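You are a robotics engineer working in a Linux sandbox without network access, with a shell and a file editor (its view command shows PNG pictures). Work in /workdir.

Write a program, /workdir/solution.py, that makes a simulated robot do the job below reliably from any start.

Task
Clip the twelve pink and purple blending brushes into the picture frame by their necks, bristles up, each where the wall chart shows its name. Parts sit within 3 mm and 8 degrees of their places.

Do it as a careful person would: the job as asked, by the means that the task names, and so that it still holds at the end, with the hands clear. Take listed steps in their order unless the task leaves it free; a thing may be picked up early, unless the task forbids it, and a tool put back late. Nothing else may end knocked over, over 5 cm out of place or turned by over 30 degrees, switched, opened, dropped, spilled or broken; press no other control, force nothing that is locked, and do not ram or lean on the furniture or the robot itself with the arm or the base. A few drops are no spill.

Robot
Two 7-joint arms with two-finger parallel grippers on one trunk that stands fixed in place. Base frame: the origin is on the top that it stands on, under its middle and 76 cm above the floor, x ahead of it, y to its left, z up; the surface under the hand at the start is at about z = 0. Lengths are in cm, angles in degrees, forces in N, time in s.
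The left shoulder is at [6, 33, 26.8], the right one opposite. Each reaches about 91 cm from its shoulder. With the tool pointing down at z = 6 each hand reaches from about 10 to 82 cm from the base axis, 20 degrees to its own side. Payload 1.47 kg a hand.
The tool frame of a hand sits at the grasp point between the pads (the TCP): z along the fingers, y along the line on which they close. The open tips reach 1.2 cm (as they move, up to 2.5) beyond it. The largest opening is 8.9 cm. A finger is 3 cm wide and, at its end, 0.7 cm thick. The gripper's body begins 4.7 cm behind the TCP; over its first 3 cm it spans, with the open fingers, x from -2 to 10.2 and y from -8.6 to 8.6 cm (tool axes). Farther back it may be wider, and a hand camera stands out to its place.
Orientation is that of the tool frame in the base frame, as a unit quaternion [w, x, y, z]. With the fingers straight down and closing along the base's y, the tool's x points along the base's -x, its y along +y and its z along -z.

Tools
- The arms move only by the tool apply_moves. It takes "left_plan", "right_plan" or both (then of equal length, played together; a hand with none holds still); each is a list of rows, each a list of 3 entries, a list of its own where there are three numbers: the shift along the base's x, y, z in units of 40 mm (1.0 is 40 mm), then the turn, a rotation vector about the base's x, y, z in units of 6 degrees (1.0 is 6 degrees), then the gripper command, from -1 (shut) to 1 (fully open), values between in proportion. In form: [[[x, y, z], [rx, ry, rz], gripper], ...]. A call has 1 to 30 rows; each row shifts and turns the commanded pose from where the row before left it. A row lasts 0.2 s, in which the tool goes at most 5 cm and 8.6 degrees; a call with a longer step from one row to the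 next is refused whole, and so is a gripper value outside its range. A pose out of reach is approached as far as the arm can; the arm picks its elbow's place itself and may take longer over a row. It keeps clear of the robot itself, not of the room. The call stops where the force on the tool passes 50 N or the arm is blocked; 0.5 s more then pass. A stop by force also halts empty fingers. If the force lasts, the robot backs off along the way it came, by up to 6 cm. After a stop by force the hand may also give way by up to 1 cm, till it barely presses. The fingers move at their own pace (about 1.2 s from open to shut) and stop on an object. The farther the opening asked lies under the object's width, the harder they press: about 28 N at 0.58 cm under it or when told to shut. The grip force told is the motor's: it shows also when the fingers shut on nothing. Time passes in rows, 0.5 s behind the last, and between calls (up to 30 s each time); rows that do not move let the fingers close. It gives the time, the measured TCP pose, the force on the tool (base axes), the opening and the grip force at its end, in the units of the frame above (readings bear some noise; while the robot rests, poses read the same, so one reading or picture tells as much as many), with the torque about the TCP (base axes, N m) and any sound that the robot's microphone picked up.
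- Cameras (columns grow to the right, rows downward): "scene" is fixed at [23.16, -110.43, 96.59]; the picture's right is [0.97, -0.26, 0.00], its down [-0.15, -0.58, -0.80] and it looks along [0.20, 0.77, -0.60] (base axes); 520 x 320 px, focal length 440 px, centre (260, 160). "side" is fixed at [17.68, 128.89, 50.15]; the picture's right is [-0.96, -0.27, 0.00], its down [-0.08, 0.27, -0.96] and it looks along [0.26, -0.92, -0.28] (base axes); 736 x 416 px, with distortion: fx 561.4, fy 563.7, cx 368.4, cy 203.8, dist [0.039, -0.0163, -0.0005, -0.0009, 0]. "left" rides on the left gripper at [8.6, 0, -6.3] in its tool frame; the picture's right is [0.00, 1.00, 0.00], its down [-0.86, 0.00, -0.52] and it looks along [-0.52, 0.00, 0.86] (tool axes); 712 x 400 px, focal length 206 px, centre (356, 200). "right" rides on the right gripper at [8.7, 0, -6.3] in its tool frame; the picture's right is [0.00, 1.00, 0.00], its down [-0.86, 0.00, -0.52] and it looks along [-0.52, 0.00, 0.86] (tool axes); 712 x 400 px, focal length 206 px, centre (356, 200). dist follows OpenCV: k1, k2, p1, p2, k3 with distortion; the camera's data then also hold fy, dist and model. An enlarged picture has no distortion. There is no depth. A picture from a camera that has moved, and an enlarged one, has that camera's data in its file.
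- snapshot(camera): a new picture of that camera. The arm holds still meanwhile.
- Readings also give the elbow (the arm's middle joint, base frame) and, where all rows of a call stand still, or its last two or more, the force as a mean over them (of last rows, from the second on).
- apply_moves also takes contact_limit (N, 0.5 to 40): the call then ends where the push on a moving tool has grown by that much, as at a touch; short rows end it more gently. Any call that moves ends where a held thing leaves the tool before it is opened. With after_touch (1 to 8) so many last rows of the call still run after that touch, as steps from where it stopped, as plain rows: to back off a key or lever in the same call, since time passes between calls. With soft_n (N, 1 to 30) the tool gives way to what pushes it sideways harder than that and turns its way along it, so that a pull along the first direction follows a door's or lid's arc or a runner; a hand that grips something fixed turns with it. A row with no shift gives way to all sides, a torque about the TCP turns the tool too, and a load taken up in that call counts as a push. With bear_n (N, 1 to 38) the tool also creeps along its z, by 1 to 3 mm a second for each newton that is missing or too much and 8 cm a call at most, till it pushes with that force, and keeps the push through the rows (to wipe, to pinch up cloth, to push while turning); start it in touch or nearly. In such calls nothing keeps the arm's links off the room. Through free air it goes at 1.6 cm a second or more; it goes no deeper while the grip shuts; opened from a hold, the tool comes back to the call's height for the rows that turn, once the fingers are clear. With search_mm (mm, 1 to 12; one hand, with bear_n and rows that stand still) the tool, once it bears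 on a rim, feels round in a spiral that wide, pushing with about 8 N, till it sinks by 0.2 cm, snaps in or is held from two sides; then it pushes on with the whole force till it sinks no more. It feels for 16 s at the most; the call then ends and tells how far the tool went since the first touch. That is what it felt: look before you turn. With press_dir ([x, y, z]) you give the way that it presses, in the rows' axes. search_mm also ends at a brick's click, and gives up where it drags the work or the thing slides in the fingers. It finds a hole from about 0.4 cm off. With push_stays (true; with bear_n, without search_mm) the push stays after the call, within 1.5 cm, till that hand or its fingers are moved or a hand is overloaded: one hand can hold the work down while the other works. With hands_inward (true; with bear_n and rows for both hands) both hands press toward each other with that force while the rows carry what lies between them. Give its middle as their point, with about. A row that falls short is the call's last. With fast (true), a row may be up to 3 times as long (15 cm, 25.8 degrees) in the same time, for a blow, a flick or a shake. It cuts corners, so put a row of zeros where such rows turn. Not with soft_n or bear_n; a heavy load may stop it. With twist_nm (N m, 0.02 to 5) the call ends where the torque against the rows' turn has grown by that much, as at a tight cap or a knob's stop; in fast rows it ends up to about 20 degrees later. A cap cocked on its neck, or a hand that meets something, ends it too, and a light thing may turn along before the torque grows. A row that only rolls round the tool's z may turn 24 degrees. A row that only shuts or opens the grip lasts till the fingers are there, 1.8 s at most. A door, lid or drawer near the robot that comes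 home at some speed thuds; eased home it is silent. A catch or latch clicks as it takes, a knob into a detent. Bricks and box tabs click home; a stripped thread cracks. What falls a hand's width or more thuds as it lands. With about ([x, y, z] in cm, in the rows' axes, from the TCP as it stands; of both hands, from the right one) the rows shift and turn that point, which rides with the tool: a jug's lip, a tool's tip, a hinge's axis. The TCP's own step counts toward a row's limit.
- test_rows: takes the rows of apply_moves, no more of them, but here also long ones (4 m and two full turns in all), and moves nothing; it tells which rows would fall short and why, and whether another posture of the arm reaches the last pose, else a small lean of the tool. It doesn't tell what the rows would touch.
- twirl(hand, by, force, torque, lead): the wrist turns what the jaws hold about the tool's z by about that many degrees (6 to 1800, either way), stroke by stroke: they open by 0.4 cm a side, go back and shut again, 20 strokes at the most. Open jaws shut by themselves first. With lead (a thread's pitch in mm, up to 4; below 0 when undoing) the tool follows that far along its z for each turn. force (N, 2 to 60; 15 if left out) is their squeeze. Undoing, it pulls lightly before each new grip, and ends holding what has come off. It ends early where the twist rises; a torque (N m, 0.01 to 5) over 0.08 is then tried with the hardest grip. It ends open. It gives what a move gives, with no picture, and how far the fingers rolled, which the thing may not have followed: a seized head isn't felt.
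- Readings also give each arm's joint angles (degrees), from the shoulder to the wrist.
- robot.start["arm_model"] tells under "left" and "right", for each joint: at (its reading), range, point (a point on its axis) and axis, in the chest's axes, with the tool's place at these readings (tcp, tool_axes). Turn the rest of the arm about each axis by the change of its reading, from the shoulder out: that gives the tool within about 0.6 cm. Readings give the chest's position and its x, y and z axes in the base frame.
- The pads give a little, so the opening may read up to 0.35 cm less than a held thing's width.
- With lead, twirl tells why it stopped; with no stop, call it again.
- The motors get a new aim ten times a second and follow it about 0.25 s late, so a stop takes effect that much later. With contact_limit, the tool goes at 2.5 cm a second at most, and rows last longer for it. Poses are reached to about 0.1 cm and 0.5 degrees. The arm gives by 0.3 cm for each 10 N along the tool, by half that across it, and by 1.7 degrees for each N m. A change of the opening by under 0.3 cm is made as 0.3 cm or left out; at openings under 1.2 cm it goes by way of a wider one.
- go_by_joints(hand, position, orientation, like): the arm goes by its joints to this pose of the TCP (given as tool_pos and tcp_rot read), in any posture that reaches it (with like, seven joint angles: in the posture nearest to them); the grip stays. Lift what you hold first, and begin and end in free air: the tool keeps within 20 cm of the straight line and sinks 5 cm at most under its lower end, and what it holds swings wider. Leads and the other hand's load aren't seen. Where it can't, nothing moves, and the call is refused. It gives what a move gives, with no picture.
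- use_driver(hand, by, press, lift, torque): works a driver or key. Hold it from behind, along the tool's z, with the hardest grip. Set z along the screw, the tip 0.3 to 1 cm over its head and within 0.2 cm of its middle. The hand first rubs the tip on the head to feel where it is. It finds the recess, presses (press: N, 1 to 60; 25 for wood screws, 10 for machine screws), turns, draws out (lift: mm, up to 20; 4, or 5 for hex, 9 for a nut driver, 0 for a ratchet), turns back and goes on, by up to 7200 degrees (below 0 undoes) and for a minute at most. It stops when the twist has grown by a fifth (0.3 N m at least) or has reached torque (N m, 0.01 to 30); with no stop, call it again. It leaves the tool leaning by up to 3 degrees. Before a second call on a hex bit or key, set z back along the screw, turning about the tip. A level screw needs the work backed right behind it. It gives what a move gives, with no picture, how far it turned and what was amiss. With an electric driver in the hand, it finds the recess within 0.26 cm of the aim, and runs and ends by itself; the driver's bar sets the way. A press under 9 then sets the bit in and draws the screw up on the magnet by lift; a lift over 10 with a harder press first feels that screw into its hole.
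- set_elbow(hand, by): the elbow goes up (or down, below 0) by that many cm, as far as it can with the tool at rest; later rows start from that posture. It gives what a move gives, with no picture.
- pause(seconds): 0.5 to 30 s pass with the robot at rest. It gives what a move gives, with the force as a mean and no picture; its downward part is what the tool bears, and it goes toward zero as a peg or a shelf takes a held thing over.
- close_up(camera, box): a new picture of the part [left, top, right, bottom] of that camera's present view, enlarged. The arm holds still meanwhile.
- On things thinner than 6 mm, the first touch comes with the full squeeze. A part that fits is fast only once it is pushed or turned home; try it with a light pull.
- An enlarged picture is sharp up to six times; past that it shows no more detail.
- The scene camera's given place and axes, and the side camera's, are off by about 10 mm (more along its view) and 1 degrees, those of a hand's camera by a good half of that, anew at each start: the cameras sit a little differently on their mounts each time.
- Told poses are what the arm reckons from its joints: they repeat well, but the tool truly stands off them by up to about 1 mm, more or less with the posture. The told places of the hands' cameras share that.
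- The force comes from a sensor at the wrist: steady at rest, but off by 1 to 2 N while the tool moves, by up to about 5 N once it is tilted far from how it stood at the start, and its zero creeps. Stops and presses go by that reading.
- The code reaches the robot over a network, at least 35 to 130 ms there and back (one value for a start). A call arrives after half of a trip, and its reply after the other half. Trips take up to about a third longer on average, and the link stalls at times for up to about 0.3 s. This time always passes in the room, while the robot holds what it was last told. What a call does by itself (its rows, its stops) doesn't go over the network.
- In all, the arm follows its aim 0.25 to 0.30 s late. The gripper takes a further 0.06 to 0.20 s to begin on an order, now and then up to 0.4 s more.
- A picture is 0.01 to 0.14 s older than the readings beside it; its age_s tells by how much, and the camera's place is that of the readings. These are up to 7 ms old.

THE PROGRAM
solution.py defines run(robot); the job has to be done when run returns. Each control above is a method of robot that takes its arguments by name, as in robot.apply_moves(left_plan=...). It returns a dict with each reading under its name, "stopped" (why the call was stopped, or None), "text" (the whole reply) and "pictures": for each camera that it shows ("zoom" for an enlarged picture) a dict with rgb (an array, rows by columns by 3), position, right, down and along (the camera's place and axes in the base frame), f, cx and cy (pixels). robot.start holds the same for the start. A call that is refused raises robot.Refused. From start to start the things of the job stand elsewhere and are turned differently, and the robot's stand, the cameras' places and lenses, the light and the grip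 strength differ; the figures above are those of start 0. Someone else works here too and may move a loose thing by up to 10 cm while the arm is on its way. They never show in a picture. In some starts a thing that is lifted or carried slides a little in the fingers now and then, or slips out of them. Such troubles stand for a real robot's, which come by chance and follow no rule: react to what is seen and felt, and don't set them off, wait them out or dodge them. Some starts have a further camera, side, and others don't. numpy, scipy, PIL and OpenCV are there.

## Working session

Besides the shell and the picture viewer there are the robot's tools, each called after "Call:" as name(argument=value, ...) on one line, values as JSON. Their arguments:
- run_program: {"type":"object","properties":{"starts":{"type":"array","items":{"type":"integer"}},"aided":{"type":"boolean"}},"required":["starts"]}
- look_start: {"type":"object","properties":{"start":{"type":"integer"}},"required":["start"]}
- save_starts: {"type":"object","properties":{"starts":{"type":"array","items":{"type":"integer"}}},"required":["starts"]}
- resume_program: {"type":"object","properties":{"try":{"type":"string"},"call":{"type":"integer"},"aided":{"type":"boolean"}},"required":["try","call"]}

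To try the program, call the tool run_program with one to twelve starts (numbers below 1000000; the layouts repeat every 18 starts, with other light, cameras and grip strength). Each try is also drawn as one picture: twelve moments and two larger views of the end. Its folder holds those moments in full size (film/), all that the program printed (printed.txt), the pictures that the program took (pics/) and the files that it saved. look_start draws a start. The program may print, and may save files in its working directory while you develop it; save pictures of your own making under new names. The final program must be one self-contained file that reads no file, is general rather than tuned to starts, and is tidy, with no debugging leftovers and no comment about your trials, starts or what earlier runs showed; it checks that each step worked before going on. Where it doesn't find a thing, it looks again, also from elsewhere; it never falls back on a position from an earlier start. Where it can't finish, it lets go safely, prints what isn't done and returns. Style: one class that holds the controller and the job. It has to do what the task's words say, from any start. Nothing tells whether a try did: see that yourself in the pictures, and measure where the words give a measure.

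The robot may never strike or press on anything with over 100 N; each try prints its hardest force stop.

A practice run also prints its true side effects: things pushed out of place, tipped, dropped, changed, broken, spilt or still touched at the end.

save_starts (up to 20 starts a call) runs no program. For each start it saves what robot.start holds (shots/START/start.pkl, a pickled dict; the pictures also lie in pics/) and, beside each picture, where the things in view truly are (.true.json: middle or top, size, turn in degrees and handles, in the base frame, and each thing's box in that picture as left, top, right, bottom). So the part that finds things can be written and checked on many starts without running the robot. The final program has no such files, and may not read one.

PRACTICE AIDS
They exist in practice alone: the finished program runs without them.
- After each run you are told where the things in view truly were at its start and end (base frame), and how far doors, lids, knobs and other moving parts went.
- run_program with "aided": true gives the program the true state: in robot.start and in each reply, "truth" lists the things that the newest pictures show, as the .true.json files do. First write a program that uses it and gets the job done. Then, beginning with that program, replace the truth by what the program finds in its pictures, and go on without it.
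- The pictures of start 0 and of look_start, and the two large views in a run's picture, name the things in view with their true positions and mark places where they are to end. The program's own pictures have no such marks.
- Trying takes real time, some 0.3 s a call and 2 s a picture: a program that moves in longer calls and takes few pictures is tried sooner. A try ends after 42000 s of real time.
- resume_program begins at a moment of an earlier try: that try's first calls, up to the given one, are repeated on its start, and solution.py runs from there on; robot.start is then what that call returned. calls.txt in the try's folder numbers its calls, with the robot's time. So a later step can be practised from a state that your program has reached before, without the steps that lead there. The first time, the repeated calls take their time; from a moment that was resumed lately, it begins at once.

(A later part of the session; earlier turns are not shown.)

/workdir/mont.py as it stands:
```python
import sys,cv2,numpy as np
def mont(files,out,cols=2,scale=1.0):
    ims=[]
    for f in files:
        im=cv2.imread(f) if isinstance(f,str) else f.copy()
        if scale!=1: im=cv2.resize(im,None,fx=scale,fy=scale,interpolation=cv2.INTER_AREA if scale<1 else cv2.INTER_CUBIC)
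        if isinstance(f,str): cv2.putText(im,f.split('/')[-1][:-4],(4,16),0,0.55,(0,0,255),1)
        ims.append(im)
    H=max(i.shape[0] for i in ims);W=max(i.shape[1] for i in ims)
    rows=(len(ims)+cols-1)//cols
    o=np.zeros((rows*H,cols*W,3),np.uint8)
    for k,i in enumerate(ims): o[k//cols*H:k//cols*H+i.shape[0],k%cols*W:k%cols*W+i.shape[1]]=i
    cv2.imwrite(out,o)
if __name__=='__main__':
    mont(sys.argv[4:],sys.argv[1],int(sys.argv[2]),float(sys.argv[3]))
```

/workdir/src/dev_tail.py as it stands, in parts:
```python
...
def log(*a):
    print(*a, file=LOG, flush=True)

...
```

Call:
run_program(starts=[101,93,95,90], aided=true)

```text
start 101: the program ran to its end; ended at 3366 s after 2389 calls; force stops 0; side effects: clip was pushed out of place; clip was pushed out of place; frame is still touched; picture: runs/021_start101/film.png
truly, at the start (base frame, cm): blending brush middle [32.4, 30.5, 1.2], turned -1.0 degrees; blending brush middle [32.8, 26.9, 1.2], turned 8.0 degrees; blending brush middle [31.6, 22.6, 1.2], turned -11.0 degrees; blending brush middle [27.5, -22.9, 1.2], turned 9.0 degrees; blending brush middle [28.7, -26.0, 1.2], turned -5.0 degrees; blending brush middle [27.8, -29.4, 1.2], turned -1.0 degrees; blending brush middle [17.8, 30.8, 1.2], turned -89.0 degrees; blending brush middle [15.1, -35.4, 1.2], turned -94.0 degrees; blending brush middle [27.6, -32.3, 1.2], turned 1.0 degrees; blending brush middle [27.9, -35.3, 1.2], turned 5.0 degrees; blending brush middle [29.3, -42.7, 1.2], turned 20.0 degrees; blending brush middle [27.2, -37.9, 1.2], turned 4.0 degrees; sixth lower clip tongue middle [35.4, -10.7, 1.6], turned to -0.0 degrees (shut 0.0, open 28.0); sixth upper clip tongue middle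 [50.7, -11.3, 1.6], turned to -0.0 degrees (shut 0.0, open 28.0); loose clip tongue middle [40.7, -30.5, 0.7], turned to -0.0 degrees (shut 0.0, open 28.0); fifth lower clip tongue middle [35.7, -7.1, 1.6], turned to -0.0 degrees (shut 0.0, open 28.0)
truly, at the end (base frame, cm): blending brush middle [49.1, 9.0, 2.1], turned 2.0 degrees; blending brush middle [49.3, 4.8, 2.1], turned 0.0 degrees; blending brush middle [49.3, 0.4, 2.1], turned 0.0 degrees; blending brush middle [49.1, -4.3, 2.1], turned -1.0 degrees; blending brush middle [49.2, -7.7, 2.1], turned 0.0 degrees; blending brush middle [49.0, -11.5, 2.1], turned 0.0 degrees; blending brush middle [33.7, 8.1, 2.1], turned -1.0 degrees; blending brush middle [12.1, -14.0, 1.2], turned -60.0 degrees; blending brush middle [34.0, 0.6, 2.1], turned -7.0 degrees; blending brush middle [34.0, -3.7, 2.1], turned 1.0 degrees; blending brush middle [34.0, -7.3, 2.1], turned 2.0 degrees; blending brush middle [33.7, -11.0, 2.1], turned -1.0 degrees; first lower clip tongue middle [36.9, 8.1, 1.6], turned to -0.0 degrees (shut 0.0, open 28.0); second lower clip tongue middle [37.0, 4.2, 1.6], turned to -0.0 degrees (shut 0.0, open 28.0); third lower clip tongue middle [37.0, 0.3, 1.6], turned to -0.0 degrees (shut 0.0, open 28.0); ornate picture frame middle [42.6, -1.3, 0.9], turned -90.0 degrees
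truly, parts that move: sixth lower clip tongue turns from 0 (shut) to 28 (open) degrees: -0 at the start, -0 to -0 on the way, -0 at the end; sixth upper clip tongue turns from 0 (shut) to 28 (open) degrees: -0 at the start, -0 to -0 on the way, -0 at the end; loose clip tongue turns from 0 (shut) to 28 (open) degrees: -0 at the start, -0 to -0 on the way, -0 at the end; fifth lower clip tongue turns from 0 (shut) to 28 (open) degrees: -0 at the start, -0 to -0 on the way, -0 at the end; loose clip tongue turns from 0 (shut) to 28 (open) degrees: -0 at the start, -0 to -0 on the way, -0 at the end; loose clip tongue turns from 0 (shut) to 28 (open) degrees: -0 at the start, -0 to -0 on the way, -0 at the end; loose clip tongue turns from 0 (shut) to 28 (open) degrees: -0 at the start, -0 to -0 on the way, -0 at the end; fourth upper clip tongue turns from 0 (shut) to 28 (open) degrees: -0 at the start, -0 to 0.6 on the way, -0 at the end
Clip 1: the brush slipped (injected).
Clip 1: the brush slipped (injected).
Clip 1: the fingers did not get the brush.
Clip 1: the fingers did not get the brush.
Clip 1: the fingers did not get the brush.
Clip 1: the fingers did not get the brush.
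Clip 1: the fingers did not get the brush.
Clip 1: the fingers did not get the brush.
Clip 1: the fingers did not get the brush.
Clip 1: the fingers did not get the brush.
Clip 2: the brush slipped (injected).
Clip 7: the brush slipped (injected).
Clip 5: the brush slipped (injected).
Clip 5: the brush slipped (injected).
Clip 8: the brush is no longer where it was.
Clip 8: the brush slipped (injected).
Clip 8: the brush is no longer where it was.
Clip 8: the brush is no longer where it was.
Clip 8: something is in the way before the clip.
Clip 8: something is in the way before the clip.
Clip 8: something is in the way before the clip.
Clip 8: something is in the way before the clip.
Clip 8: something is in the way before the clip.
Clip 8: something is in the way before the clip.
Clip 8: something is in the way before the clip.
Traceback (most recent call last):
  File "solution.py", line 1565, in run
    d.run()
    ~~~~~^^
  File "solution.py", line 1444, in run
    self.attempt('Stopped early', self.do_job)
    ~~~~~~~~~~~~^^^^^^^^^^^^^^^^^^^^^^^^^^^^^^
  File "solution.py", line 1439, in attempt
    step(*arguments)
    ~~~~^^^^^^^^^^^^
  File "solution.py", line 1425, in do_job
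    self.fill_all()
    ~~~~~~~~~~~~~^^
  File "solution.py", line 1420, in fill_all
    self.fill(row.pop(0))
    ~~~~~~~~~^^^^^^^^^^^^
  File "solution.py", line 1520, in fill
    super().fill(index)
    ~~~~~~~~~~~~^^^^^^^
  File "solution.py", line 1390, in fill
    self.advance(index, brush)
    ~~~~~~~~~~~~^^^^^^^^^^^^^^
  File "solution.py", line 1515, in advance
    if getattr(s, 'troubles', 0) >= getattr(s, 'patience', 25): raise KeyError('too many troubles')
                                                                ^^^^^^^^^^^^^^^^^^^^^^^^^^^^^^^^^^^
KeyError: 'too many troubles'
real 10644 clock 3364.8 views 557 calls 1618

start 93: the program ran to its end; ended at 2768 s after 2219 calls; force stops 0; side effects: none; picture: runs/021_start93/film.png
truly, at the start (base frame, cm): blending brush middle [37.4, 40.5, 1.2], turned -1.0 degrees; blending brush middle [37.7, 36.9, 1.2], turned 8.0 degrees; blending brush middle [36.6, 32.6, 1.2], turned -11.0 degrees; blending brush middle [32.5, -12.9, 1.2], turned 9.0 degrees; blending brush middle [33.7, -16.0, 1.2], turned -5.0 degrees; blending brush middle [32.8, -19.4, 1.2], turned -1.0 degrees; blending brush middle [19.5, 39.7, 1.2], turned -109.0 degrees; blending brush middle [19.5, -19.3, 1.2], turned 74.0 degrees; blending brush middle [32.6, -22.3, 1.2], turned 1.0 degrees; blending brush middle [32.9, -25.3, 1.2], turned 5.0 degrees; blending brush middle [41.2, -33.6, 1.2], turned 33.0 degrees; blending brush middle [32.2, -27.9, 1.2], turned 4.0 degrees; sixth lower clip tongue middle [40.4, -0.7, 1.6], turned to -0.0 degrees (shut 0.0, open 28.0); fifth lower clip tongue middle [40.7, 2.9, 1.6], turned to -0.0 degrees (shut 0.0, open 28.0); first lower clip tongue middle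 [40.4, 18.4, 1.6], turned to -0.0 degrees (shut 0.0, open 28.0); fourth lower clip tongue middle [40.6, 6.6, 1.6], turned to -0.0 degrees (shut 0.0, open 28.0)
truly, at the end (base frame, cm): blending brush middle [53.7, 20.2, 2.1], turned 3.0 degrees; blending brush middle [53.6, 15.9, 2.1], turned 1.0 degrees; blending brush middle [53.8, 11.5, 2.1], turned 1.0 degrees; blending brush middle [53.8, 6.8, 2.1], turned 0.0 degrees; blending brush middle [54.0, 3.4, 2.1], turned 0.0 degrees; blending brush middle [53.9, -0.4, 2.1], turned 0.0 degrees; blending brush middle [38.4, 19.1, 2.1], turned -1.0 degrees; blending brush middle [38.5, 15.2, 2.1], turned 0.0 degrees; blending brush middle [38.5, 11.2, 2.1], turned 0.0 degrees; blending brush middle [38.7, 7.3, 2.1], turned 1.0 degrees; blending brush middle [38.7, 3.5, 2.1], turned 2.0 degrees; blending brush middle [14.5, -11.0, 1.1], turned 28.0 degrees; next key middle [38.3, -57.8, 4.2], slid to -0.0 (shut 0.0, open 0.3); blending brush middle [37.1, 44.3, 1.2], turned -1.0 degrees; label strip middle [35.8, -43.6, 0.1], its own corners [[36.3, -40.3, 0.3], [34.5, -46.6, 0.3], [35.3, -46.9, 0.3], [37.1, -40.6, 0.3]], 100% lying open; loose clip tongue middle [25.7, -51.7, 1.1], turned to -0.0 degrees (shut 0.0, open 28.0)
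truly, parts that move: sixth lower clip tongue turns from 0 (shut) to 28 (open) degrees: -0 at the start, -0 to -0 on the way, -0 at the end; fifth lower clip tongue turns from 0 (shut) to 28 (open) degrees: -0 at the start, -0 to 1.6 on the way, -0 at the end; first lower clip tongue turns from 0 (shut) to 28 (open) degrees: -0 at the start, -0 to 9.7 on the way, -0 at the end; fourth lower clip tongue turns from 0 (shut) to 28 (open) degrees: -0 at the start, -0 to 0.1 on the way, -0 at the end; loose clip tongue turns from 0 (shut) to 28 (open) degrees: -0 at the start, -0 to -0 on the way, -0 at the end; loose clip tongue turns from 0 (shut) to 28 (open) degrees: -0 at the start, -0 to -0 on the way, -0 at the end; loose clip tongue turns from 0 (shut) to 28 (open) degrees: -0 at the start, -0 to -0 on the way, -0 at the end; loose clip tongue turns from 0 (shut) to 28 (open) degrees: -0 at the start, -0 to -0 on the way, -0 at the end
Clip 1: the brush slipped (injected).
Clip 7: the brush slipped out of the fingers.
Clip 7: the brush slipped (injected).
Clip 4: the fingers did not get the brush.
Clip 8: the brush slipped (injected).
Clip 12: the brush slipped (injected).
Clip 12: the brush slipped (injected).
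Clip 12: the brush slipped (injected).
Clip 12: the brush slipped (injected).
Clip 1: the brush does not sit in its place.
Clip 12: the brush slipped out of the fingers.
Clip 12: the brush slipped out of the fingers.
Not done: clips [12].
real 5778 clock 2768.0 views 540 calls 1565

start 95: the program ran to its end; ended at 1901 s after 1378 calls; force stops 0; side effects: none; picture: runs/021_start95/film.png
truly, at the start (base frame, cm): blending brush middle [37.4, 25.5, 1.2], turned -1.0 degrees; blending brush middle [37.8, 21.9, 1.2], turned 8.0 degrees; blending brush middle [36.6, 17.6, 1.2], turned -11.0 degrees; blending brush middle [32.5, -27.9, 1.2], turned 9.0 degrees; blending brush middle [33.7, -31.0, 1.2], turned -5.0 degrees; blending brush middle [32.8, -34.4, 1.2], turned -1.0 degrees; blending brush middle [20.3, 24.0, 1.2], turned -107.0 degrees; blending brush middle [18.6, -38.2, 1.2], turned -63.0 degrees; blending brush middle [32.9, -37.3, 1.2], turned 0.0 degrees; blending brush middle [32.9, -40.3, 1.2], turned 5.0 degrees; blending brush middle [40.3, -47.4, 1.2], turned 5.0 degrees; blending brush middle [32.2, -42.9, 1.2], turned 4.0 degrees; backing paper middle [45.4, -37.5, 1.0], turned -178.0 degrees; loose clip tongue middle [45.7, -35.5, 0.7], turned to -0.0 degrees (shut 0.0, open 28.0); loose clip tongue middle [47.2, -38.0, 0.8], turned to -0.0 degrees (shut 0.0, open 28.0); backing paper middle [46.5, -39.7, 1.0], turned -49.0 degrees
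truly, at the end (base frame, cm): blending brush middle [53.6, 4.1, 2.1], turned 4.0 degrees; blending brush middle [53.5, 0.1, 2.1], turned 1.0 degrees; blending brush middle [53.7, -4.4, 2.1], turned 0.0 degrees; blending brush middle [53.7, -9.0, 2.1], turned 0.0 degrees; blending brush middle [53.8, -12.5, 2.1], turned 0.0 degrees; blending brush middle [53.6, -16.2, 2.1], turned -1.0 degrees; blending brush middle [5.2, -0.5, 1.2], turned 85.0 degrees; blending brush middle [38.3, -0.6, 2.1], turned -1.0 degrees; blending brush middle [38.3, -4.5, 2.1], turned 0.0 degrees; blending brush middle [38.5, -8.5, 2.1], turned 1.0 degrees; blending brush middle [38.5, -12.1, 2.1], turned 2.0 degrees; blending brush middle [38.2, -15.7, 2.1], turned -1.0 degrees; blank card middle [30.0, 41.5, 0.0], turned -86.0 degrees; label strip middle [31.2, -55.6, 0.1], its own corners [[29.1, -52.5, 0.1], [32.5, -59.1, 0.1], [33.3, -58.7, 0.1], [29.9, -52.1, 0.1]], 100% lying open; blank card middle [29.0, 56.5, 0.0], turned -97.0 degrees; label strip middle [25.2, -54.1, 0.1], its own corners [[25.3, -50.6, 0.2], [24.2, -57.5, 0.3], [25.1, -57.6, 0.3], [26.2, -50.7, 0.2]], 100% lying open
truly, parts that move: loose clip tongue turns from 0 (shut) to 28 (open) degrees: -0 at the start, -0 to -0 on the way, -0 at the end; loose clip tongue turns from 0 (shut) to 28 (open) degrees: -0 at the start, -0 to -0 on the way, -0 at the end; loose clip tongue turns from 0 (shut) to 28 (open) degrees: -0 at the start, -0 to -0 on the way, -0 at the end; sixth lower clip tongue turns from 0 (shut) to 28 (open) degrees: -0 at the start, -0 to -0 on the way, -0 at the end; fifth lower clip tongue turns from 0 (shut) to 28 (open) degrees: -0 at the start, -0 to 1 on the way, -0 at the end; fourth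 upper clip tongue turns from 0 (shut) to 28 (open) degrees: -0 at the start, -0 to -0 on the way, -0 at the end; fifth upper clip tongue turns from 0 (shut) to 28 (open) degrees: -0 at the start, -0 to -0 on the way, -0 at the end; third upper clip tongue turns from 0 (shut) to 28 (open) degrees: -0 at the start, -0 to -0 on the way, -0 at the end
Clip 2: the brush slipped (injected).
Clip 2: the brush slipped (injected).
Clip 2: the brush slipped (injected).
Clip 7: the fingers did not get the brush.
Clip 7: the brush slipped (injected).
Clip 7: the brush slipped (injected).
Clip 7: the brush slipped (injected).
Clip 7: the brush slipped (injected).
Clip 7: its brush was not found.
Clip 7: its brush was not found.
Clip 7: its brush was not found.
Not done: clips [7].
real 3718 clock 1901.4 views 370 calls 941

start 90: the program ran to its end; ended at 2355 s after 1761 calls; force stops 0; side effects: none; picture: runs/021_start90/film.png
truly, at the start (base frame, cm): blending brush middle [37.4, 35.5, 1.2], turned -1.0 degrees; blending brush middle [37.8, 31.9, 1.2], turned 8.0 degrees; blending brush middle [36.6, 27.6, 1.2], turned -11.0 degrees; blending brush middle [32.5, -17.9, 1.2], turned 9.0 degrees; blending brush middle [33.7, -21.0, 1.2], turned -5.0 degrees; blending brush middle [32.8, -24.4, 1.2], turned -1.0 degrees; blending brush middle [20.8, 33.1, 1.2], turned -66.0 degrees; blending brush middle [19.6, -24.1, 1.2], turned -77.0 degrees; blending brush middle [32.6, -27.3, 1.2], turned 1.0 degrees; blending brush middle [32.9, -30.3, 1.2], turned 5.0 degrees; blending brush middle [37.8, -38.5, 1.2], turned 14.0 degrees; blending brush middle [32.2, -32.9, 1.2], turned 4.0 degrees; first lower clip tongue middle [40.4, 13.4, 1.6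], turned to -0.0 degrees (shut 0.0, open 28.0); sixth lower clip tongue middle [40.4, -5.7, 1.6], turned to -0.0 degrees (shut 0.0, open 28.0); backing paper middle [50.7, 33.4, 0.1], its own corners [[49.6, 34.3, 0.3], [49.5, 32.7, 0.3], [51.9, 32.5, 0.1], [52.0, 34.0, 0.1]], 100% lying open; blending brush middle [37.1, 39.2, 1.2], turned -1.0 degrees
truly, at the end (base frame, cm): blending brush middle [55.3, 14.5, 2.1], turned 20.0 degrees; blending brush middle [55.2, 10.7, 2.1], turned 6.0 degrees; blending brush middle [55.5, 6.6, 2.1], turned 1.0 degrees; blending brush middle [55.7, 2.2, 2.1], turned 1.0 degrees; blending brush middle [55.7, -1.2, 2.1], turned 1.0 degrees; blending brush middle [55.7, -4.9, 2.1], turned 2.0 degrees; blending brush middle [39.9, 14.1, 2.1], turned 2.0 degrees; blending brush middle [15.4, -3.2, 1.2], turned -57.0 degrees; blending brush middle [32.6, -27.7, 1.2], turned 1.0 degrees; blending brush middle [32.9, -30.3, 1.2], turned 5.0 degrees; blending brush middle [37.8, -38.5, 1.2], turned 14.0 degrees; blending brush middle [32.2, -32.9, 1.2], turned 4.0 degrees; first lower clip tongue middle [42.9, 14.2, 1.6], turned to -0.0 degrees (shut 0.0, open 28.0); second lower clip tongue middle [43.2, 10.2, 1.6], turned to -0.0 degrees (shut 0.0, open 28.0); first upper clip tongue middle [58.2, 15.6, 1.6], turned to 0.1 degrees (shut 0.0, open 28.0); second upper clip tongue middle [58.4, 11.2, 1.6], turned to -0.0 degrees (shut 0.0, open 28.0)
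truly, parts that move: first lower clip tongue turns from 0 (shut) to 28 (open) degrees: -0 at the start, -0 to 0.8 on the way, -0 at the end; sixth lower clip tongue turns from 0 (shut) to 28 (open) degrees: -0 at the start, -0 to -0 on the way, -0 at the end; fourth lower clip tongue turns from 0 (shut) to 28 (open) degrees: -0 at the start, -0 to -0 on the way, -0 at the end; loose clip tongue turns from 0 (shut) to 28 (open) degrees: -0 at the start, -0 to -0 on the way, -0 at the end; loose clip tongue turns from 0 (shut) to 28 (open) degrees: -0 at the start, -0 to -0 on the way, -0 at the end; loose clip tongue turns from 0 (shut) to 28 (open) degrees: -0 at the start, -0 to -0 on the way, -0 at the end; fifth lower clip tongue turns from 0 (shut) to 28 (open) degrees: -0 at the start, -0 to -0 on the way, -0 at the end; third upper clip tongue turns from 0 (shut) to 28 (open) degrees: -0 at the start, -0 to -0 on the way, -0 at the end
0: the brush could not be lifted.
Clip 10: the brush could not be lifted.
Clip 10: the brush could not be lifted.
Clip 10: the brush could not be lifted.
Clip 11: the brush could not be lifted.
Clip 11: the brush could not be lifted.
Clip 11: the brush could not be lifted.
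Clip 11: the brush could not be lifted.
Clip 11: the brush could not be lifted.
Clip 11: the brush could not be lifted.
Clip 11: the brush could not be lifted.
Clip 11: the brush could not be lifted.
Clip 11: the brush could not be lifted.
Clip 11: the brush could not be lifted.
Clip 11: the brush could not be lifted.
Clip 11: the brush could not be lifted.
Clip 11: the brush could not be lifted.
Clip 11: the brush could not be lifted.
Clip 12: the brush could not be lifted.
Clip 12: the brush could not be lifted.
Clip 12: the brush could not be lifted.
Clip 12: the brush could not be lifted.
Clip 12: the brush could not be lifted.
Clip 12: the brush could not be lifted.
Clip 12: the brush could not be lifted.
Clip 12: the brush could not be lifted.
Clip 12: the brush could not be lifted.
Clip 12: the brush could not be lifted.
Clip 12: the brush could not be lifted.
Clip 12: the brush could not be lifted.
Clip 12: the brush could not be lifted.
Clip 12: the brush could not be lifted.
Clip 1: the brush does not sit as it should.
Clip 1: the fingers did not get the brush.
Clip 1: the fingers did not get the brush.
Clip 1: the fingers did not get the brush.
Clip 1: the fingers did not get the brush.
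Traceback (most recent call last):
  File "solution.py", line 1565, in run
    d.run()
    ~~~~~^^
  File "solution.py", line 1444, in run
    self.attempt('Stopped early', self.do_job)
    ~~~~~~~~~~~~^^^^^^^^^^^^^^^^^^^^^^^^^^^^^^
  File "solution.py", line 1439, in attempt
    step(*arguments)
    ~~~~^^^^^^^^^^^^
  File "solution.py", line 1425, in do_job
    self.fill_all()
    ~~~~~~~~~~~~~^^
  File "solution.py", line 1420, in fill_all
    self.fill(row.pop(0))
    ~~~~~~~~~^^^^^^^^^^^^
  File "solution.py", line 1520, in fill
    super().fill(index)
    ~~~~~~~~~~~~^^^^^^^
  File "solution.py", line 1390, in fill
    self.advance(index, brush)
    ~~~~~~~~~~~~^^^^^^^^^^^^^^
  File "solution.py", line 1515, in advance
    if getattr(s, 'troubles', 0) >= getattr(s, 'patience', 25): raise KeyError('too many troubles')
                                                                ^^^^^^^^^^^^^^^^^^^^^^^^^^^^^^^^^^^
KeyError: 'too many troubles'
real 5089 clock 2355.3 views 373 calls 1184
```

```bash
cd /workdir && cat > lg.sh <<'E'
#!/bin/bash
# lg.sh RUN from to : condensed log
grep -v "^ *true\|sight\|tip \|SOUND" runs/$1/log.txt | sed -n "$2,$3p" | sed 's/  */ /g; s/\[ /[/g; s/ \]/]/g' | cut -c1-${4:-190}
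E
chmod +x lg.sh; for r in 101 93 95 90; do wc -l runs/021_start$r/log.txt; done; ./lg.sh 021_start101 1 48
```

```text
612 runs/021_start101/log.txt
602 runs/021_start93/log.txt
353 runs/021_start95/log.txt
541 runs/021_start90/log.txt
 103s v38 take left [32.31 30.5 0.58 -0.97 0. 0.] (-3.5, 180, 0) op 1.82 q 0.68
 INJECT 106.5 [38.07 21.61 6.64 0.23 0.12 -0.23]
 106s v38 TROUBLE the brush slipped (injected)
 112s v41 examine [38.07 21.61] 14 []
 134s v44 examine [33.03 29.2] 3 [([33.0, 29.2, 0.5, 4.0, -0.8, -3.0], 0.63), ([32.7, 26.2, 0.6, 5.1, 0.7, 21.0], 0.51)]
145s [202] v47 search(0, [38.07 21.61]) -> B[33.08 29.29 0.58 3.85 0. 0.]
 154s v48 take left [33. 29.24 0.58 3.89 0. -0.] (-3.5, 180, 0) op 1.82 q 0.65
 INJECT 157.2 [42.19 15.36 6.64 2.86 -0.12 0.11]
 157s v48 TROUBLE the brush slipped (injected)
 164s v51 examine [42.19 15.36] 14 []
 187s v54 examine [35.28 18.99] 3 [([35.3, 19.0, 0.6, -0.4, 0.1, 2.8], 0.69)]
195s [302] v56 search(0, [42.19 15.36]) -> B[35.33 19.09 0.58 -0.24 -0. -0.]
 205s v57 TROUBLE the fingers did not get the brush
 210s v60 examine [35.33 18.98] 14 []
 228s v63 examine [35.33 19.01] 3 [([35.3, 19.0, 0.6, -0.3, 0.3, 1.2], 0.71)]
238s [390] v64 search(0, [35.33 18.98]) -> B[35.49 19.08 0.58 -0.35 -0. -0.]
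 247s v65 TROUBLE the fingers did not get the brush
 252s v68 examine [35.34 19.] 14 []
 271s v71 examine [35.27 19.] 3 [([35.3, 19.0, 0.6, -0.4, 0.1, 2.6], 0.7)]
281s [483] v72 search(0, [35.34 19.]) -> B[35.4 19.05 0.58 -0.08 -0. -0.]
 291s v73 TROUBLE the fingers did not get the brush
 296s v76 examine [35.29 19.02] 14 [([35.4, 19.0, 0.7, 0.0, -2.5, -6.0], 0.63)]
 315s v79 examine [35.35 19.03] 3 [([35.3, 19.0, 0.6, -0.6, -0.0, 1.6], 0.68)]
323s [570] v80 search(0, [35.29 19.02]) -> B[35.3 19.08 0.58 -0.17 0. -0.]
 332s v81 TROUBLE the fingers did not get the brush
 338s v84 examine [35.33 19.08] 14 []
 354s v87 examine [35.3 19.01] 3 [([35.3, 19.0, 0.6, -0.5, -0.0, 1.8], 0.72)]
360s [648] v88 search(0, [35.33 19.08]) -> B[35.52 19.09 0.58 -0.09 -0. 0.]
 369s v89 TROUBLE the fingers did not get the brush
 374s v92 examine [35.27 19.04] 14 []
 393s v95 examine [35.28 19.07] 3 [([35.3, 19.0, 0.6, -0.4, 0.2, 1.0], 0.69)]
402s [737] v96 search(0, [35.27 19.04]) -> B[35.34 19.09 0.58 -0.06 -0. 0.]
 415s v97 TROUBLE the fingers did not get the brush
 424s v100 examine [35.31 19.09] 14 []
 442s v103 examine [35.29 19.04] 3 [([35.3, 19.1, 0.6, -0.5, -0.1, 3.6], 0.69)]
452s [835] v104 search(0, [35.31 19.09]) -> B[35.53 19.08 0.58 0.12 -0. -0.]
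 466s v105 TROUBLE the fingers did not get the brush
 475s v108 examine [35.36 19.08] 14 [([35.3, 19.0, 0.5, -0.0, -2.2, 0.6], 0.61)]
 497s v111 examine [35.33 19.04] 3 [([35.3, 19.1, 0.6, -0.5, -0.1, 1.8], 0.68)]
505s [940] v112 search(0, [35.36 19.08]) -> B[35.54 19.06 0.58 -0.13 -0. 0.]
 514s v113 TROUBLE the fingers did not get the brush
 520s v116 examine [35.33 19.05] 14 []
 535s v119 examine [35.29 19.06] 3 [([35.3, 19.1, 0.6, -0.3, 0.0, 1.8], 0.69)]
545s [1027] v120 search(0, [35.33 19.05]) -> B[35.42 19.13 0.58 -0.25 0. -0.]
 554s v121 take left [35.28 19.08 0.58 -0.18 0. -0.] (1.0, 180, 20) op 0.77 q 0.0
564s [1061] v121 lay_down(left, 1.00) -> None
 575s v125 take left [41.92 37.95 0.58 330.04 0. 0.] (-3.5, 180, 0) op 1.82 q 0.65
596s [1118] v129 FILL 0 True frame [40.01 -0.74 0.9 0.12 0. 0.]
```

```bash
cd /workdir && ./lg.sh 021_start101 49 400 150 | grep -v "examine.* 14 \|search(" | head -90; python dv.py 021_start101 2 0.9 56-57 113 121
```

```text
 606s v131 take left [32.6 26.15 0.58 4.93 0. 0.] (0.0, 180, 0) op 1.44 q 0.67
615s [1155] v131 lay_down(left, 0.00) -> None
 627s v134 take left [41.9 37.86 0.58 329.86 0. 0.] (-3.5, 180, 0) op 1.89 q 0.6
 INJECT 632.4 [45.49 16.82 6.69 -11.71 -0.21 0.16]
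 632s v134 TROUBLE the brush slipped (injected)
 665s v140 examine [42.04 25.62] 3 [([42.0, 25.6, 0.5, -7.0, -0.3, -3.0], 0.61)]
 677s v144 take left [41.87 25.61 0.58 352.63 0. -0.] (-3.5, 180, 0) op 1.82 q 0.56
696s [1331] v148 FILL 1 True frame [40.03 -0.7 0.9 0.12 0. 0.]
 706s v150 take left [31.49 22.99 0.58 352.92 0. -0.] (-3.5, 180, 0) op 1.89 q 0.72
725s [1398] v154 FILL 2 True frame [40.05 -0.72 0.9 0.12 0. 0.]
 MISS rise right [51. -15.6 12. 90.2 -0.3 -0.3] [50.7 -15.7 11. 90.2 0.1 0.1] [51. 13. -31. 124. 9. 45. 105.] clock: 730.8 left_tool_pos: [26.09, 29.2
 760s v157 take left [17.7 30.9 0.58 270.72 -0. -0.] (5.62, 0, 20) op 2.27 q 0.81
 INJECT 768.0 [35.66 26.33 6.43 88.53 0.09 -0.33]
 768s v157 lay_down FAILED the brush slipped (injected)
 768s v157 TROUBLE the brush slipped (injected)
 792s v163 examine [35.73 25.55] 3 [([35.7, 25.6, 0.4, 104.0, 0.4, 1.6], 0.79)]
 810s v167 take left [35.79 25.58 0.58 103.92 -0. -0.] (-3.5, 180, 0) op 1.89 q 0.84
830s [1676] v171 FILL 6 True frame [40.15 -0.68 0.9 0.67 0. 0.]
 MISS rise right [35.9 -15.4 12. 90.7 -0.6 -0.4] [35.8 -15.6 11.3 90.6 0. -0.2] [44. -14. -14. 152. -5. 42. 124.] clock: 832.1 left_tool_pos: [25.42, 
 860s v174 take right [27.49 -22.98 0.58 8.8 0. 0.] (1.0, 180, 0) op 1.02 q 0.56
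871s [1756] v174 lay_down(right, -0.00) -> None
 883s v177 take right [45.81 -30.06 0.58 300.34 0. 0.] (-3.5, 180, 0) op 1.82 q 0.57
902s [1854] v181 FILL 3 True frame [40.42 -0.74 0.9 0.72 0. 0.]
 913s v183 take right [28.69 -26.04 0.58 354.87 0. 0.] (-3.5, 180, 0) op 1.82 q 0.7
 INJECT 916.7 [48.21 -9.7 4.46 -0.11 -0.01 -0.11]
 917s v183 TROUBLE the brush slipped (injected)
 MISS rise left [50.9 14.1 12. -89.6 -12.6 0.4] [50.8 14.2 11.1 -89.3 -11.8 0.] [52. 12. -34. 126. 27. 43. 90.] clock: 918.1 left_tool_pos: [50.75, 14
 950s v189 examine [43.12 -11.94] 3 [([43.1, -11.9, 1.9, 7.2, -1.5, -74.7], 0.52)]
 965s v190 take right [43.12 -11.95 1.93 6.85 -1.55 -74.72] (0.0, 180, 0) op 0.83 q 0.61
 INJECT 968.0 [46. -23.98 7.07 0.09 0.04 -44.93]
 968s v190 lay_down FAILED the brush slipped (injected)
 968s v190 TROUBLE the brush slipped (injected)
 995s v196 examine [42.68 -18.22] 3 [([42.7, -18.2, 2.1, 28.3, -13.2, 143.2], 0.49)]
 1007s v197 take right [42.66 -18.3 2.11 28.25 -13.24 143.18] (5.62, 180, 0) op 2.72 q 0.49
1034s [2073] v197 turn_over(right) -> None
1046s [2088] v197 lay_down(left, -1.00) -> None
 1089s v201 take right [11.82 -14.06 0.58 296.98 0. -0.] (-3.5, 180, 0) op 1.89 q 0.58
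1115s [2255] v205 FILL 4 True frame [40.51 -0.79 0.9 0.67 0. 0.]
 1125s v207 take right [27.78 -29.46 0.58 -1.24 0. 0.] (-3.5, 180, 0) op 1.82 q 0.66
1144s [2359] v211 FILL 5 True frame [40.51 -0.87 0.9 0.67 0. 0.]
 MISS rise left [51.2 14.1 12. -89.5 -12.5 0.3] [51. 14.1 11.1 -89.2 -12.1 0.2] [63. 15. -45. 126. 32. 44. 87.] clock: 1149.8 left_tool_pos: [50.99, 1
 1178s v214 TROUBLE the brush is no longer where it was
 1221s v220 examine [18.33 -27.4] 3 [([18.2, -27.3, 0.6, -93.6, 0.3, 5.7], 0.69)]
 1241s v223 take right [18.14 -27.21 0.58 266.6 -0. -0.] (-1.5, 180, 20) op 1.44 q 0.69
 SHORT lay_down right [18. -26. 9. 87. 20. -0.] [12. -13. 3. 90. 20. -0.] right hand would fall short: row 4, 5, 6, 7, 8 (row 4: the arm would meet th
 INJECT 1245.6 [45.96 -30.01 6.32 -60.08 -0.5 0.07]
 1246s v223 lay_down FAILED the brush slipped (injected)
 1246s v223 TROUBLE the brush slipped (injected)
 1269s v229 examine [39.31 -28.04] 3 [([39.2, -28.0, 0.6, -98.5, -0.8, 61.3], 0.46)]
 1280s v230 TROUBLE the brush is no longer where it was
 1302s v236 examine [39.36 -28.07] 3 [([39.2, -28.0, 0.8, -98.3, -1.6, 65.9], 0.48)]
 1312s v237 TROUBLE the brush is no longer where it was
 1351s v243 examine [39.36 -28.07] 3 [([39.3, -28.0, 0.9, -98.4, -1.4, 90.4], 0.5)]
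 1366s v244 take right [39.3 -27.93 0.86 -98.3 -1.44 90.42] (-1.5, 180, 0) op 0.99 q 0.51
1376s [3341] v244 lay_down(right, 0.00) -> None
 1417s v250 examine [45.48 -30.37] 3 [([45.5, -30.3, 1.0, -61.3, -1.5, 93.8], 0.45)]
 1429s v251 take right [45.42 -30.31 0.96 -61.43 -1.47 93.8] (0.0, 180, 0) op 0.8 q 0.43
1438s [3651] v251 lay_down(right, 0.00) -> None
 1467s v257 examine [45.95 -30.1] 3 [([45.9, -30.1, 0.9, -59.0, -0.7, 72.1], 0.57)]
 1479s v258 take right [45.86 -30.14 0.95 -59.27 -0.72 72.13] (0.0, 180, 0) op 0.8 q 0.56
1488s [3891] v258 lay_down(right, 0.00) -> None
 1530s v264 examine [45.51 -30.2] 3 [([45.4, -30.2, 0.9, -61.1, -1.4, 94.9], 0.5)]
 1542s v265 take right [45.38 -30.17 0.91 -61.07 -1.44 94.94] (0.0, 180, 0) op 0.8 q 0.46
1552s [4217] v265 lay_down(right, 0.00) -> None
 1580s v271 examine [45.47 -30.15] 3 [([45.5, -30.2, 0.9, -59.2, -1.4, 95.2], 0.52)]
 1592s v272 take right [45.45 -30.12 0.94 -59.12 -1.37 95.17] (0.0, 180, 0) op 0.8 q 0.42
1600s [4451] v272 lay_down(right, 0.00) -> None
 1626s v278 examine [45.48 -30.31] 3 [([45.5, -30.3, 1.0, -59.2, -1.6, 94.6], 0.48)]
 1637s v279 take right [45.45 -30.29 0.98 -59.28 -1.56 94.57] (0.0, 180, 0) op 0.8 q 0.42
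1646s [4673] v279 lay_down(right, 0.00) -> None
 1690s v285 examine [45.47 -30.22] 3 [([45.5, -30.2, 0.9, -59.6, -1.7, 91.7], 0.45)]
 1702s v286 take right [45.42 -30.17 0.92 -59.62 -1.74 91.72] (0.0, 180, 0) op 0.8 q 0.44
1712s [4996] v286 lay_down(right, 0.00) -> None
 1738s v292 examine [45.37 -30.35] 3 [([45.4, -30.3, 1.0, -58.8, -2.0, 93.3], 0.46)]
 1749s v293 take right [45.3 -30.33 0.96 -58.75 -1.96 93.27] (0.0, 180, 0) op 0.8 q 0.35
1758s [5229] v293 lay_down(right, 0.00) -> None
 1785s v299 examine [45.5 -30.16] 3 [([45.5, -30.2, 0.9, -59.6, -1.7, 93.1], 0.47)]
 1799s v300 take right [45.48 -30.06 0.94 -59.65 -1.7 93.11] (0.0, 180, 0) op 0.83 q 0.44
1808s [5483] v300 lay_down(right, 0.00) -> None
 1832s v306 examine [45.47 -30.44] 3 [([45.5, -30.4, 0.9, -60.1, -1.5, 94.0], 0.48)]
 1844s v307 take right [45.44 -30.45 0.95 -60.26 -1.5 93.99] (0.0, 180, 0) op 0.8 q 0.45
1853s [5689] v307 lay_down(right, 0.00) -> None
1853s [5689] v307 FILL 7 False frame [40.51 -0.78 0.9 0.63 0. 0.]
 1866s v309 take right [27.59 -32.47 0.58 0.45 0. 0.] (-3.0, 180, 0) op 1.89 q 0.7
1886s [5864] v313 FILL 8 True frame [40.89 -1. 0.9 0.63 0. 0.]
 1898s v315 take right [27.95 -35.4 0.58 5.02 -0. 0.] (1.0, 180, 0) op 1.09 q 0.61
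1908s [5990] v315 lay_down(right, -0.00) -> None
 1918s v318 take right [41.95 -48.09 0.58 0.49 0. 0.] (-3.5, 180, 0) op 1.82 q 0.82
1937s [6161] v322 FILL 9 True frame [40.85 -1. 0.9 0.63 0. 0.]
 1949s v324 take right [29.33 -42.8 0.58 20.06 -0. -0.] (-3.5, 180, 0) op 1.89 q 0.65
```

View /workdir/tmp/m.png

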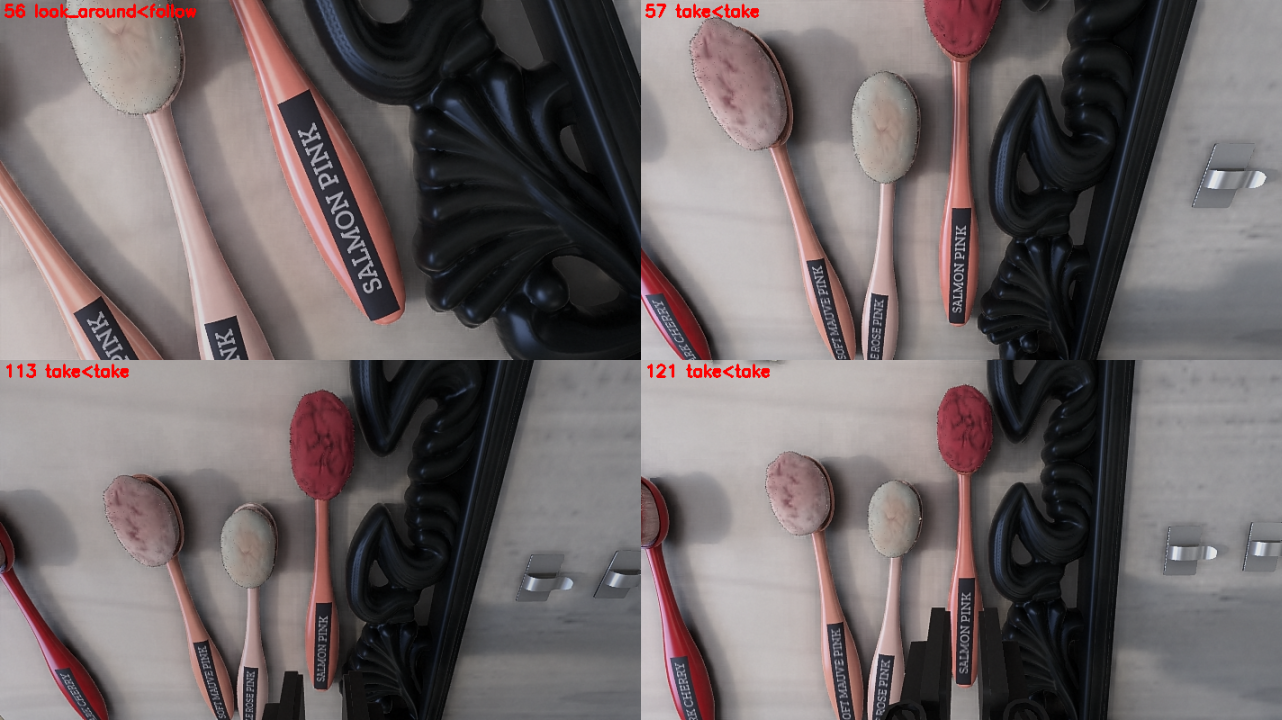

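```bash
cd /workdir && f(){ ./lg.sh $1 1 999 $4 | grep -v "examine.* 14 \|search(\|MISS rise" | awk -v a="$2" -v b="$3" '$0~a{p=1} p{print; if(++n>=b)exit}'; }; echo 93; f 021_start93 "FILL 10" 44 170; echo 95; f 021_start95 "FILL 2" 34 170; echo 90; f 021_start90 "FILL 5" 22 230
```

```text
93
959s [2459] v191 FILL 10 True frame [45.93 9.71 0.9 0.49 0. 0.]
 969s v193 take right [32.15 -27.85 0.58 4.28 -0. 0.] (-3.5, 180, 0) op 1.84 q 0.68
 INJECT 973.0 [37.51 -5.79 6.7 0.18 1.85 -8.82]
 973s v193 TROUBLE the brush slipped (injected)
 1005s v199 examine [32.54 -13.84] 3 [([32.5, -13.9, 0.5, -1.8, -0.1, -4.7], 0.68)]
 1017s v202 take right [32.52 -13.87 0.58 358.18 -0. 0.] (-3.5, 180, 0) op 1.84 q 0.67
 INJECT 1021.2 [36.76 -5.45 6.72 -0.85 0.63 -7.23]
 1021s v202 TROUBLE the brush slipped (injected)
 1049s v208 examine [31.73 -11.48] 3 [([31.7, -11.5, 0.5, 1.2, 0.2, -8.5], 0.64)]
 1060s v211 take right [31.75 -11.51 0.58 1.16 -0. 0.] (1.8, 180, 0) op 0.84 q 0.66
 INJECT 1063.2 [21.71 -10.74 6.61 38.03 0.08 0.07]
 1063s v211 lay_down FAILED the brush slipped (injected)
 1063s v211 TROUBLE the brush slipped (injected)
 1081s v217 examine [23.44 -12.42] 3 [([23.4, -12.4, 1.2, -7.9, -7.3, -177.7], 0.72)]
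 1094s v218 take right [23.37 -12.41 1.15 -8.02 -7.28 -177.66] (0.0, 180, 0) op 1.4 q 0.78
 INJECT 1101.6 [32.59 -14.27 14.15 -4.02 -3.47 -177.48]
 1102s v218 turn_over FAILED the brush slipped (injected)
 1102s v218 TROUBLE the brush slipped (injected)
 1173s v232 examine [18.9 -10.49] 3 [([18.9, -10.2, 0.9, -15.6, -1.3, 80.2], 0.54)]
 1186s v233 take right [18.8 -10.13 0.88 -15.57 -1.35 80.19] (0.0, 180, 0) op 0.84 q 0.52
1197s [3510] v233 lay_down(right, -1.00) -> None
 1216s v239 examine [16.24 -9.96] 3 [([16.2, -10.0, 1.0, 57.5, -1.1, 79.1], 0.59)]
 1225s v240 take right [16.26 -9.96 0.98 57.57 -1.13 79.1] (0.0, 180, 0) op 0.84 q 0.43
1234s [3562] v240 lay_down(right, -1.00) -> None
 1251s v246 examine [16.26 -10.18] 3 [([16.3, -10.2, 1.0, 57.6, -1.1, 80.2], 0.58)]
 1260s v247 take right [16.27 -10.17 0.97 57.54 -1.13 80.24] (0.0, 180, 0) op 0.8 q 0.46
1268s [3605] v247 lay_down(right, -1.00) -> None
 1286s v253 examine [16.19 -10.22] 3 [([16.2, -10.3, 1.0, 58.0, -1.2, 79.3], 0.55)]
 1295s v254 take right [16.24 -10.18 1. 58.06 -1.18 79.28] (0.0, 180, 0) op 0.8 q 0.41
1304s [3652] v254 lay_down(right, -1.00) -> None
 1320s v260 examine [16.35 -10.27] 3 [([16.4, -10.3, 1.0, 58.6, -1.2, 83.0], 0.58)]
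 1329s v261 take right [16.35 -10.29 0.98 58.8 -1.18 83.01] (0.0, 180, 0) op 0.8 q 0.44
1338s [3697] v261 lay_down(right, -1.00) -> None
 1358s v267 examine [16.25 -10.22] 3 [([16.3, -10.2, 0.9, 57.8, -1.1, 79.0], 0.59)]
 1367s v268 take right [16.28 -10.22 0.93 57.91 -1.12 78.98] (0.0, 180, 0) op 0.8 q 0.46
1376s [3748] v268 lay_down(right, -1.00) -> None
 1394s v274 examine [16.24 -10.32] 3 [([16.2, -10.4, 1.0, 58.6, -1.3, 79.7], 0.57)]
 1402s v275 take right [16.24 -10.3 1.01 58.7 -1.25 79.73] (0.0, 180, 0) op 0.8 q 0.41
1412s [3796] v275 lay_down(right, -1.00) -> None
 1430s v281 examine [16.24 -10.17] 3 [([16.2, -10.2, 1.0, 57.8, -1.2, 80.3], 0.57)]
 1438s v282 take right [16.26 -10.13 1. 57.85 -1.18 80.31] (0.0, 180, 0) op 0.84 q 0.42
1448s [3842] v282 lay_down(right, -1.00) -> None
 1466s v288 examine [16.18 -10.15] 3 [([16.2, -10.2, 1.0, 57.5, -1.2, 80.2], 0.56)]
 1474s v289 take right [16.18 -10.15 0.99 57.6 -1.22 80.2] (0.0, 180, 0) op 0.8 q 0.4
95
458s [617] v88 FILL 2 True frame [45.51 -5.97 0.9 -0.02 0. 0.]
 MISS take left [20.1 22.9 4.4 -107.1 35. 0.] [19.4 20.1 6.5 -106.8 34.9 0.1] [175. 111. -88. 158. 63. 106. 81.] clock: 492.2 left_tool_pos: [19.42, 20.13, 6.47] left_tcp
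 MISS take left [20.3 23.8 3.1 -107.1 35. 0.] [19.7 20.8 5.6 -107.2 34.8 -0.5] [175. 81. -89. 162. 53. 81. 92.] clock: 494.3 left_tool_pos: [19.71, 20.8, 5.6] left_tcp_ro
 MISS take left [19.6 21.3 6.8 -107.1 35. 0.] [19.8 20.9 6. -107.4 34.8 -0.4] [176. 94. -88. 161. 58. 91. 86.] clock: 496.8 left_tool_pos: [19.79, 20.91, 6.05] left_tcp_r
 497s v91 TROUBLE the fingers did not get the brush
 SHORT travel left [20. 21. 6. -107. 35. -0.] [27. 30. 19. 171. -8. 0.] left hand would fall short: row 2 (row 2: the arm would meet the robot's body; short by 2.0 cm and
 BY JOINTS left [27.2 29.6 21.] [9. -45. 0. 156. 0. 78. 0.]
 538s v97 examine [20.33 23.92] 3 [([20.3, 23.9, 0.5, -107.3, 0.4, -1.5], 0.8)]
 560s v99 take left [20.35 23.99 0.58 252.87 -0. 0.] (1.0, 180, 0) op 1.05 q 0.81
575s [899] v99 lay_down(left, 1.00) -> None
 590s v102 take left [13.94 9.76 0.58 28.89 -0. -0.] (-3.5, 180, 0) op 1.85 q 0.83
 INJECT 594.4 [35.01 2.09 6.74 3.67 0. 0.07]
 594s v102 TROUBLE the brush slipped (injected)
 639s v108 examine [28.75 2.67] 3 [([28.8, 2.7, 2.3, -21.6, 7.5, 1.3], 0.6)]
 652s v109 take left [28.77 2.67 2.26 -21.59 7.45 1.27] (-4.2, 180, 0) op 1.85 q 0.72
 INJECT 654.9 [25.32 2.62 6.68 5.84 4.86 1.1]
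 655s v109 lay_down FAILED the brush slipped (injected)
 655s v109 TROUBLE the brush slipped (injected)
 688s v115 examine [25.06 2.16] 3 [([25.0, 2.2, 1.8, -3.5, -4.0, -11.4], 0.72)]
 700s v116 take left [25.06 2.14 1.81 -3.33 -4.02 -11.38] (-4.2, 180, 0) op 1.89 q 0.64
 INJECT 703.9 [19.31 2.48 6.64 41.36 -1.28 -3.31]
 704s v116 lay_down FAILED the brush slipped (injected)
 704s v116 TROUBLE the brush slipped (injected)
 733s v122 examine [21.68 1.12] 3 [([21.6, 1.1, 1.7, 22.2, -9.8, 101.9], 0.63)]
 748s v123 take left [21.68 1.14 1.73 21.95 -9.79 101.93] (0.0, 180, 0) op 0.84 q 0.55
 SHORT lay_down left [21. 1. 9. -158. 10. 0.] [15. 3. 3. -120. 0. 30.] left hand would fall short: row 3, 4 (row 3: the arm would meet the robot's body; short by 1.4 cm a
 MISS let_go left [8.7 -3.2 7.8 -120. 0.4 30.1] [10. -2. 6.9 -120. 0.4 30.1] [22. -31. 82. 164. 6. 13. 160.] clock: 757.9 left_tool_pos: [9.95, -1.95, 6.91] left_tcp_rot:
758s [1185] v123 lay_down(left, 1.00) -> None
 788s v129 examine [13.99 -2.] 3 [([14.0, -2.0, 0.9, 61.2, -0.2, 64.8], 0.6)]
 810s v130 take left [13.85 -2.17 0.86 61.05 -0.22 64.8] (0.0, 180, 0) op 1.05 q 0.75
 INJECT 813.1 [14.01 -2.02 4.46 60.15 -0.1 34.75]
 813s v130 lay_down FAILED the brush slipped (injected)
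 813s v130 TROUBLE the brush slipped (injected)
 SHORT travel right [19. -8. 16. -118. 15. -0.] [-1. -5. 11. 284. 15. 0.] right hand would fall short: row 2, 3 (row 2: the arm would meet the robot's body; short by 2.3 
90
1433s [2839] v250 FILL 5 True frame [46.79 4.42 0.9 1.24 0. 0.]
 1467s v253 take right [19.64 -24.08 0.58 282.74 -0. 0.] (0.0, 180, 35) op 1.0 q 0.79
 1468s v253 lay_down FAILED the brush could not be lifted
 1468s v253 TROUBLE the brush could not be lifted
 1468s v253 lay_down FAILED the brush could not be lifted
1478s [3015] v253 lay_down(right) -> None
 1500s v259 examine [13.96 -12.1] 3 [([14.0, -12.1, 0.5, -90.0, 0.0, -0.1], 0.69)]
 1517s v262 take right [13.98 -12.15 0.58 269.95 -0. 0.] (-3.5, 180, 0) op 1.92 q 0.82
 SLIP 1520.2 stopped in row 7 (right hand): the held thing left the tool; the commanded pose is now the measured one [42.08 18.93 4.18 -88.45 -11.85 0.] [18.03 -5.1 8.81 44.31 -0.11 -0.04]
 1520s v262 TROUBLE the brush slipped out of the fingers
 1548s v268 examine [16.14 -7.24] 3 [([16.1, -7.2, 0.8, -118.2, -0.2, -64.2], 0.59)]
 1565s v269 take right [16.15 -7.25 0.79 -118.02 -0.22 -64.18] (0.0, 180, 0) op 1.0 q 0.7
1576s [3302] v269 lay_down(right, 0.00) -> None
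 1606s v275 examine [16.31 -5.7] 3 [([16.3, -5.7, 0.9, -61.4, -1.6, -88.6], 0.46)]
 1620s v276 take right [16.34 -5.68 0.92 -61.48 -1.62 -88.62] (0.0, 180, 0) op 0.81 q 0.46
 SHORT lay_down right [16. -6. 9. 119. 2. -0.] [15. -6. 3. 120. -0. -30.] right hand would fall short: row 3, 4 (row 3: the arm would meet the robot's body; short by 2.6 cm and 2.0 degrees; another posture of the arm reaches the l
1632s [3389] v276 lay_down(right, 0.00) -> None
 1653s v282 examine [12.87 -4.56] 3 [([12.9, -4.6, 0.4, 55.3, 0.4, 1.1], 0.73)]
 1687s v286 take right [12.9 -4.51 0.58 55.38 -0. 0.] (-3.5, 180, 0) op 1.89 q 0.82
 SLIP 1689.8 stopped in row 6 (right hand): the held thing left the tool; the commanded pose is now the measured one [42.14 18.97 4.18 -88.53 -11.86 0.01] [28.47 3. 8.77 -163.79 -0.34 -0.05]
 1690s v286 TROUBLE the brush slipped out of the fingers
 1735s v292 examine [23.8 -2.39] 3 [([23.7, -2.5, 1.8, 36.6, -13.2, 173.1], 0.58)]
```

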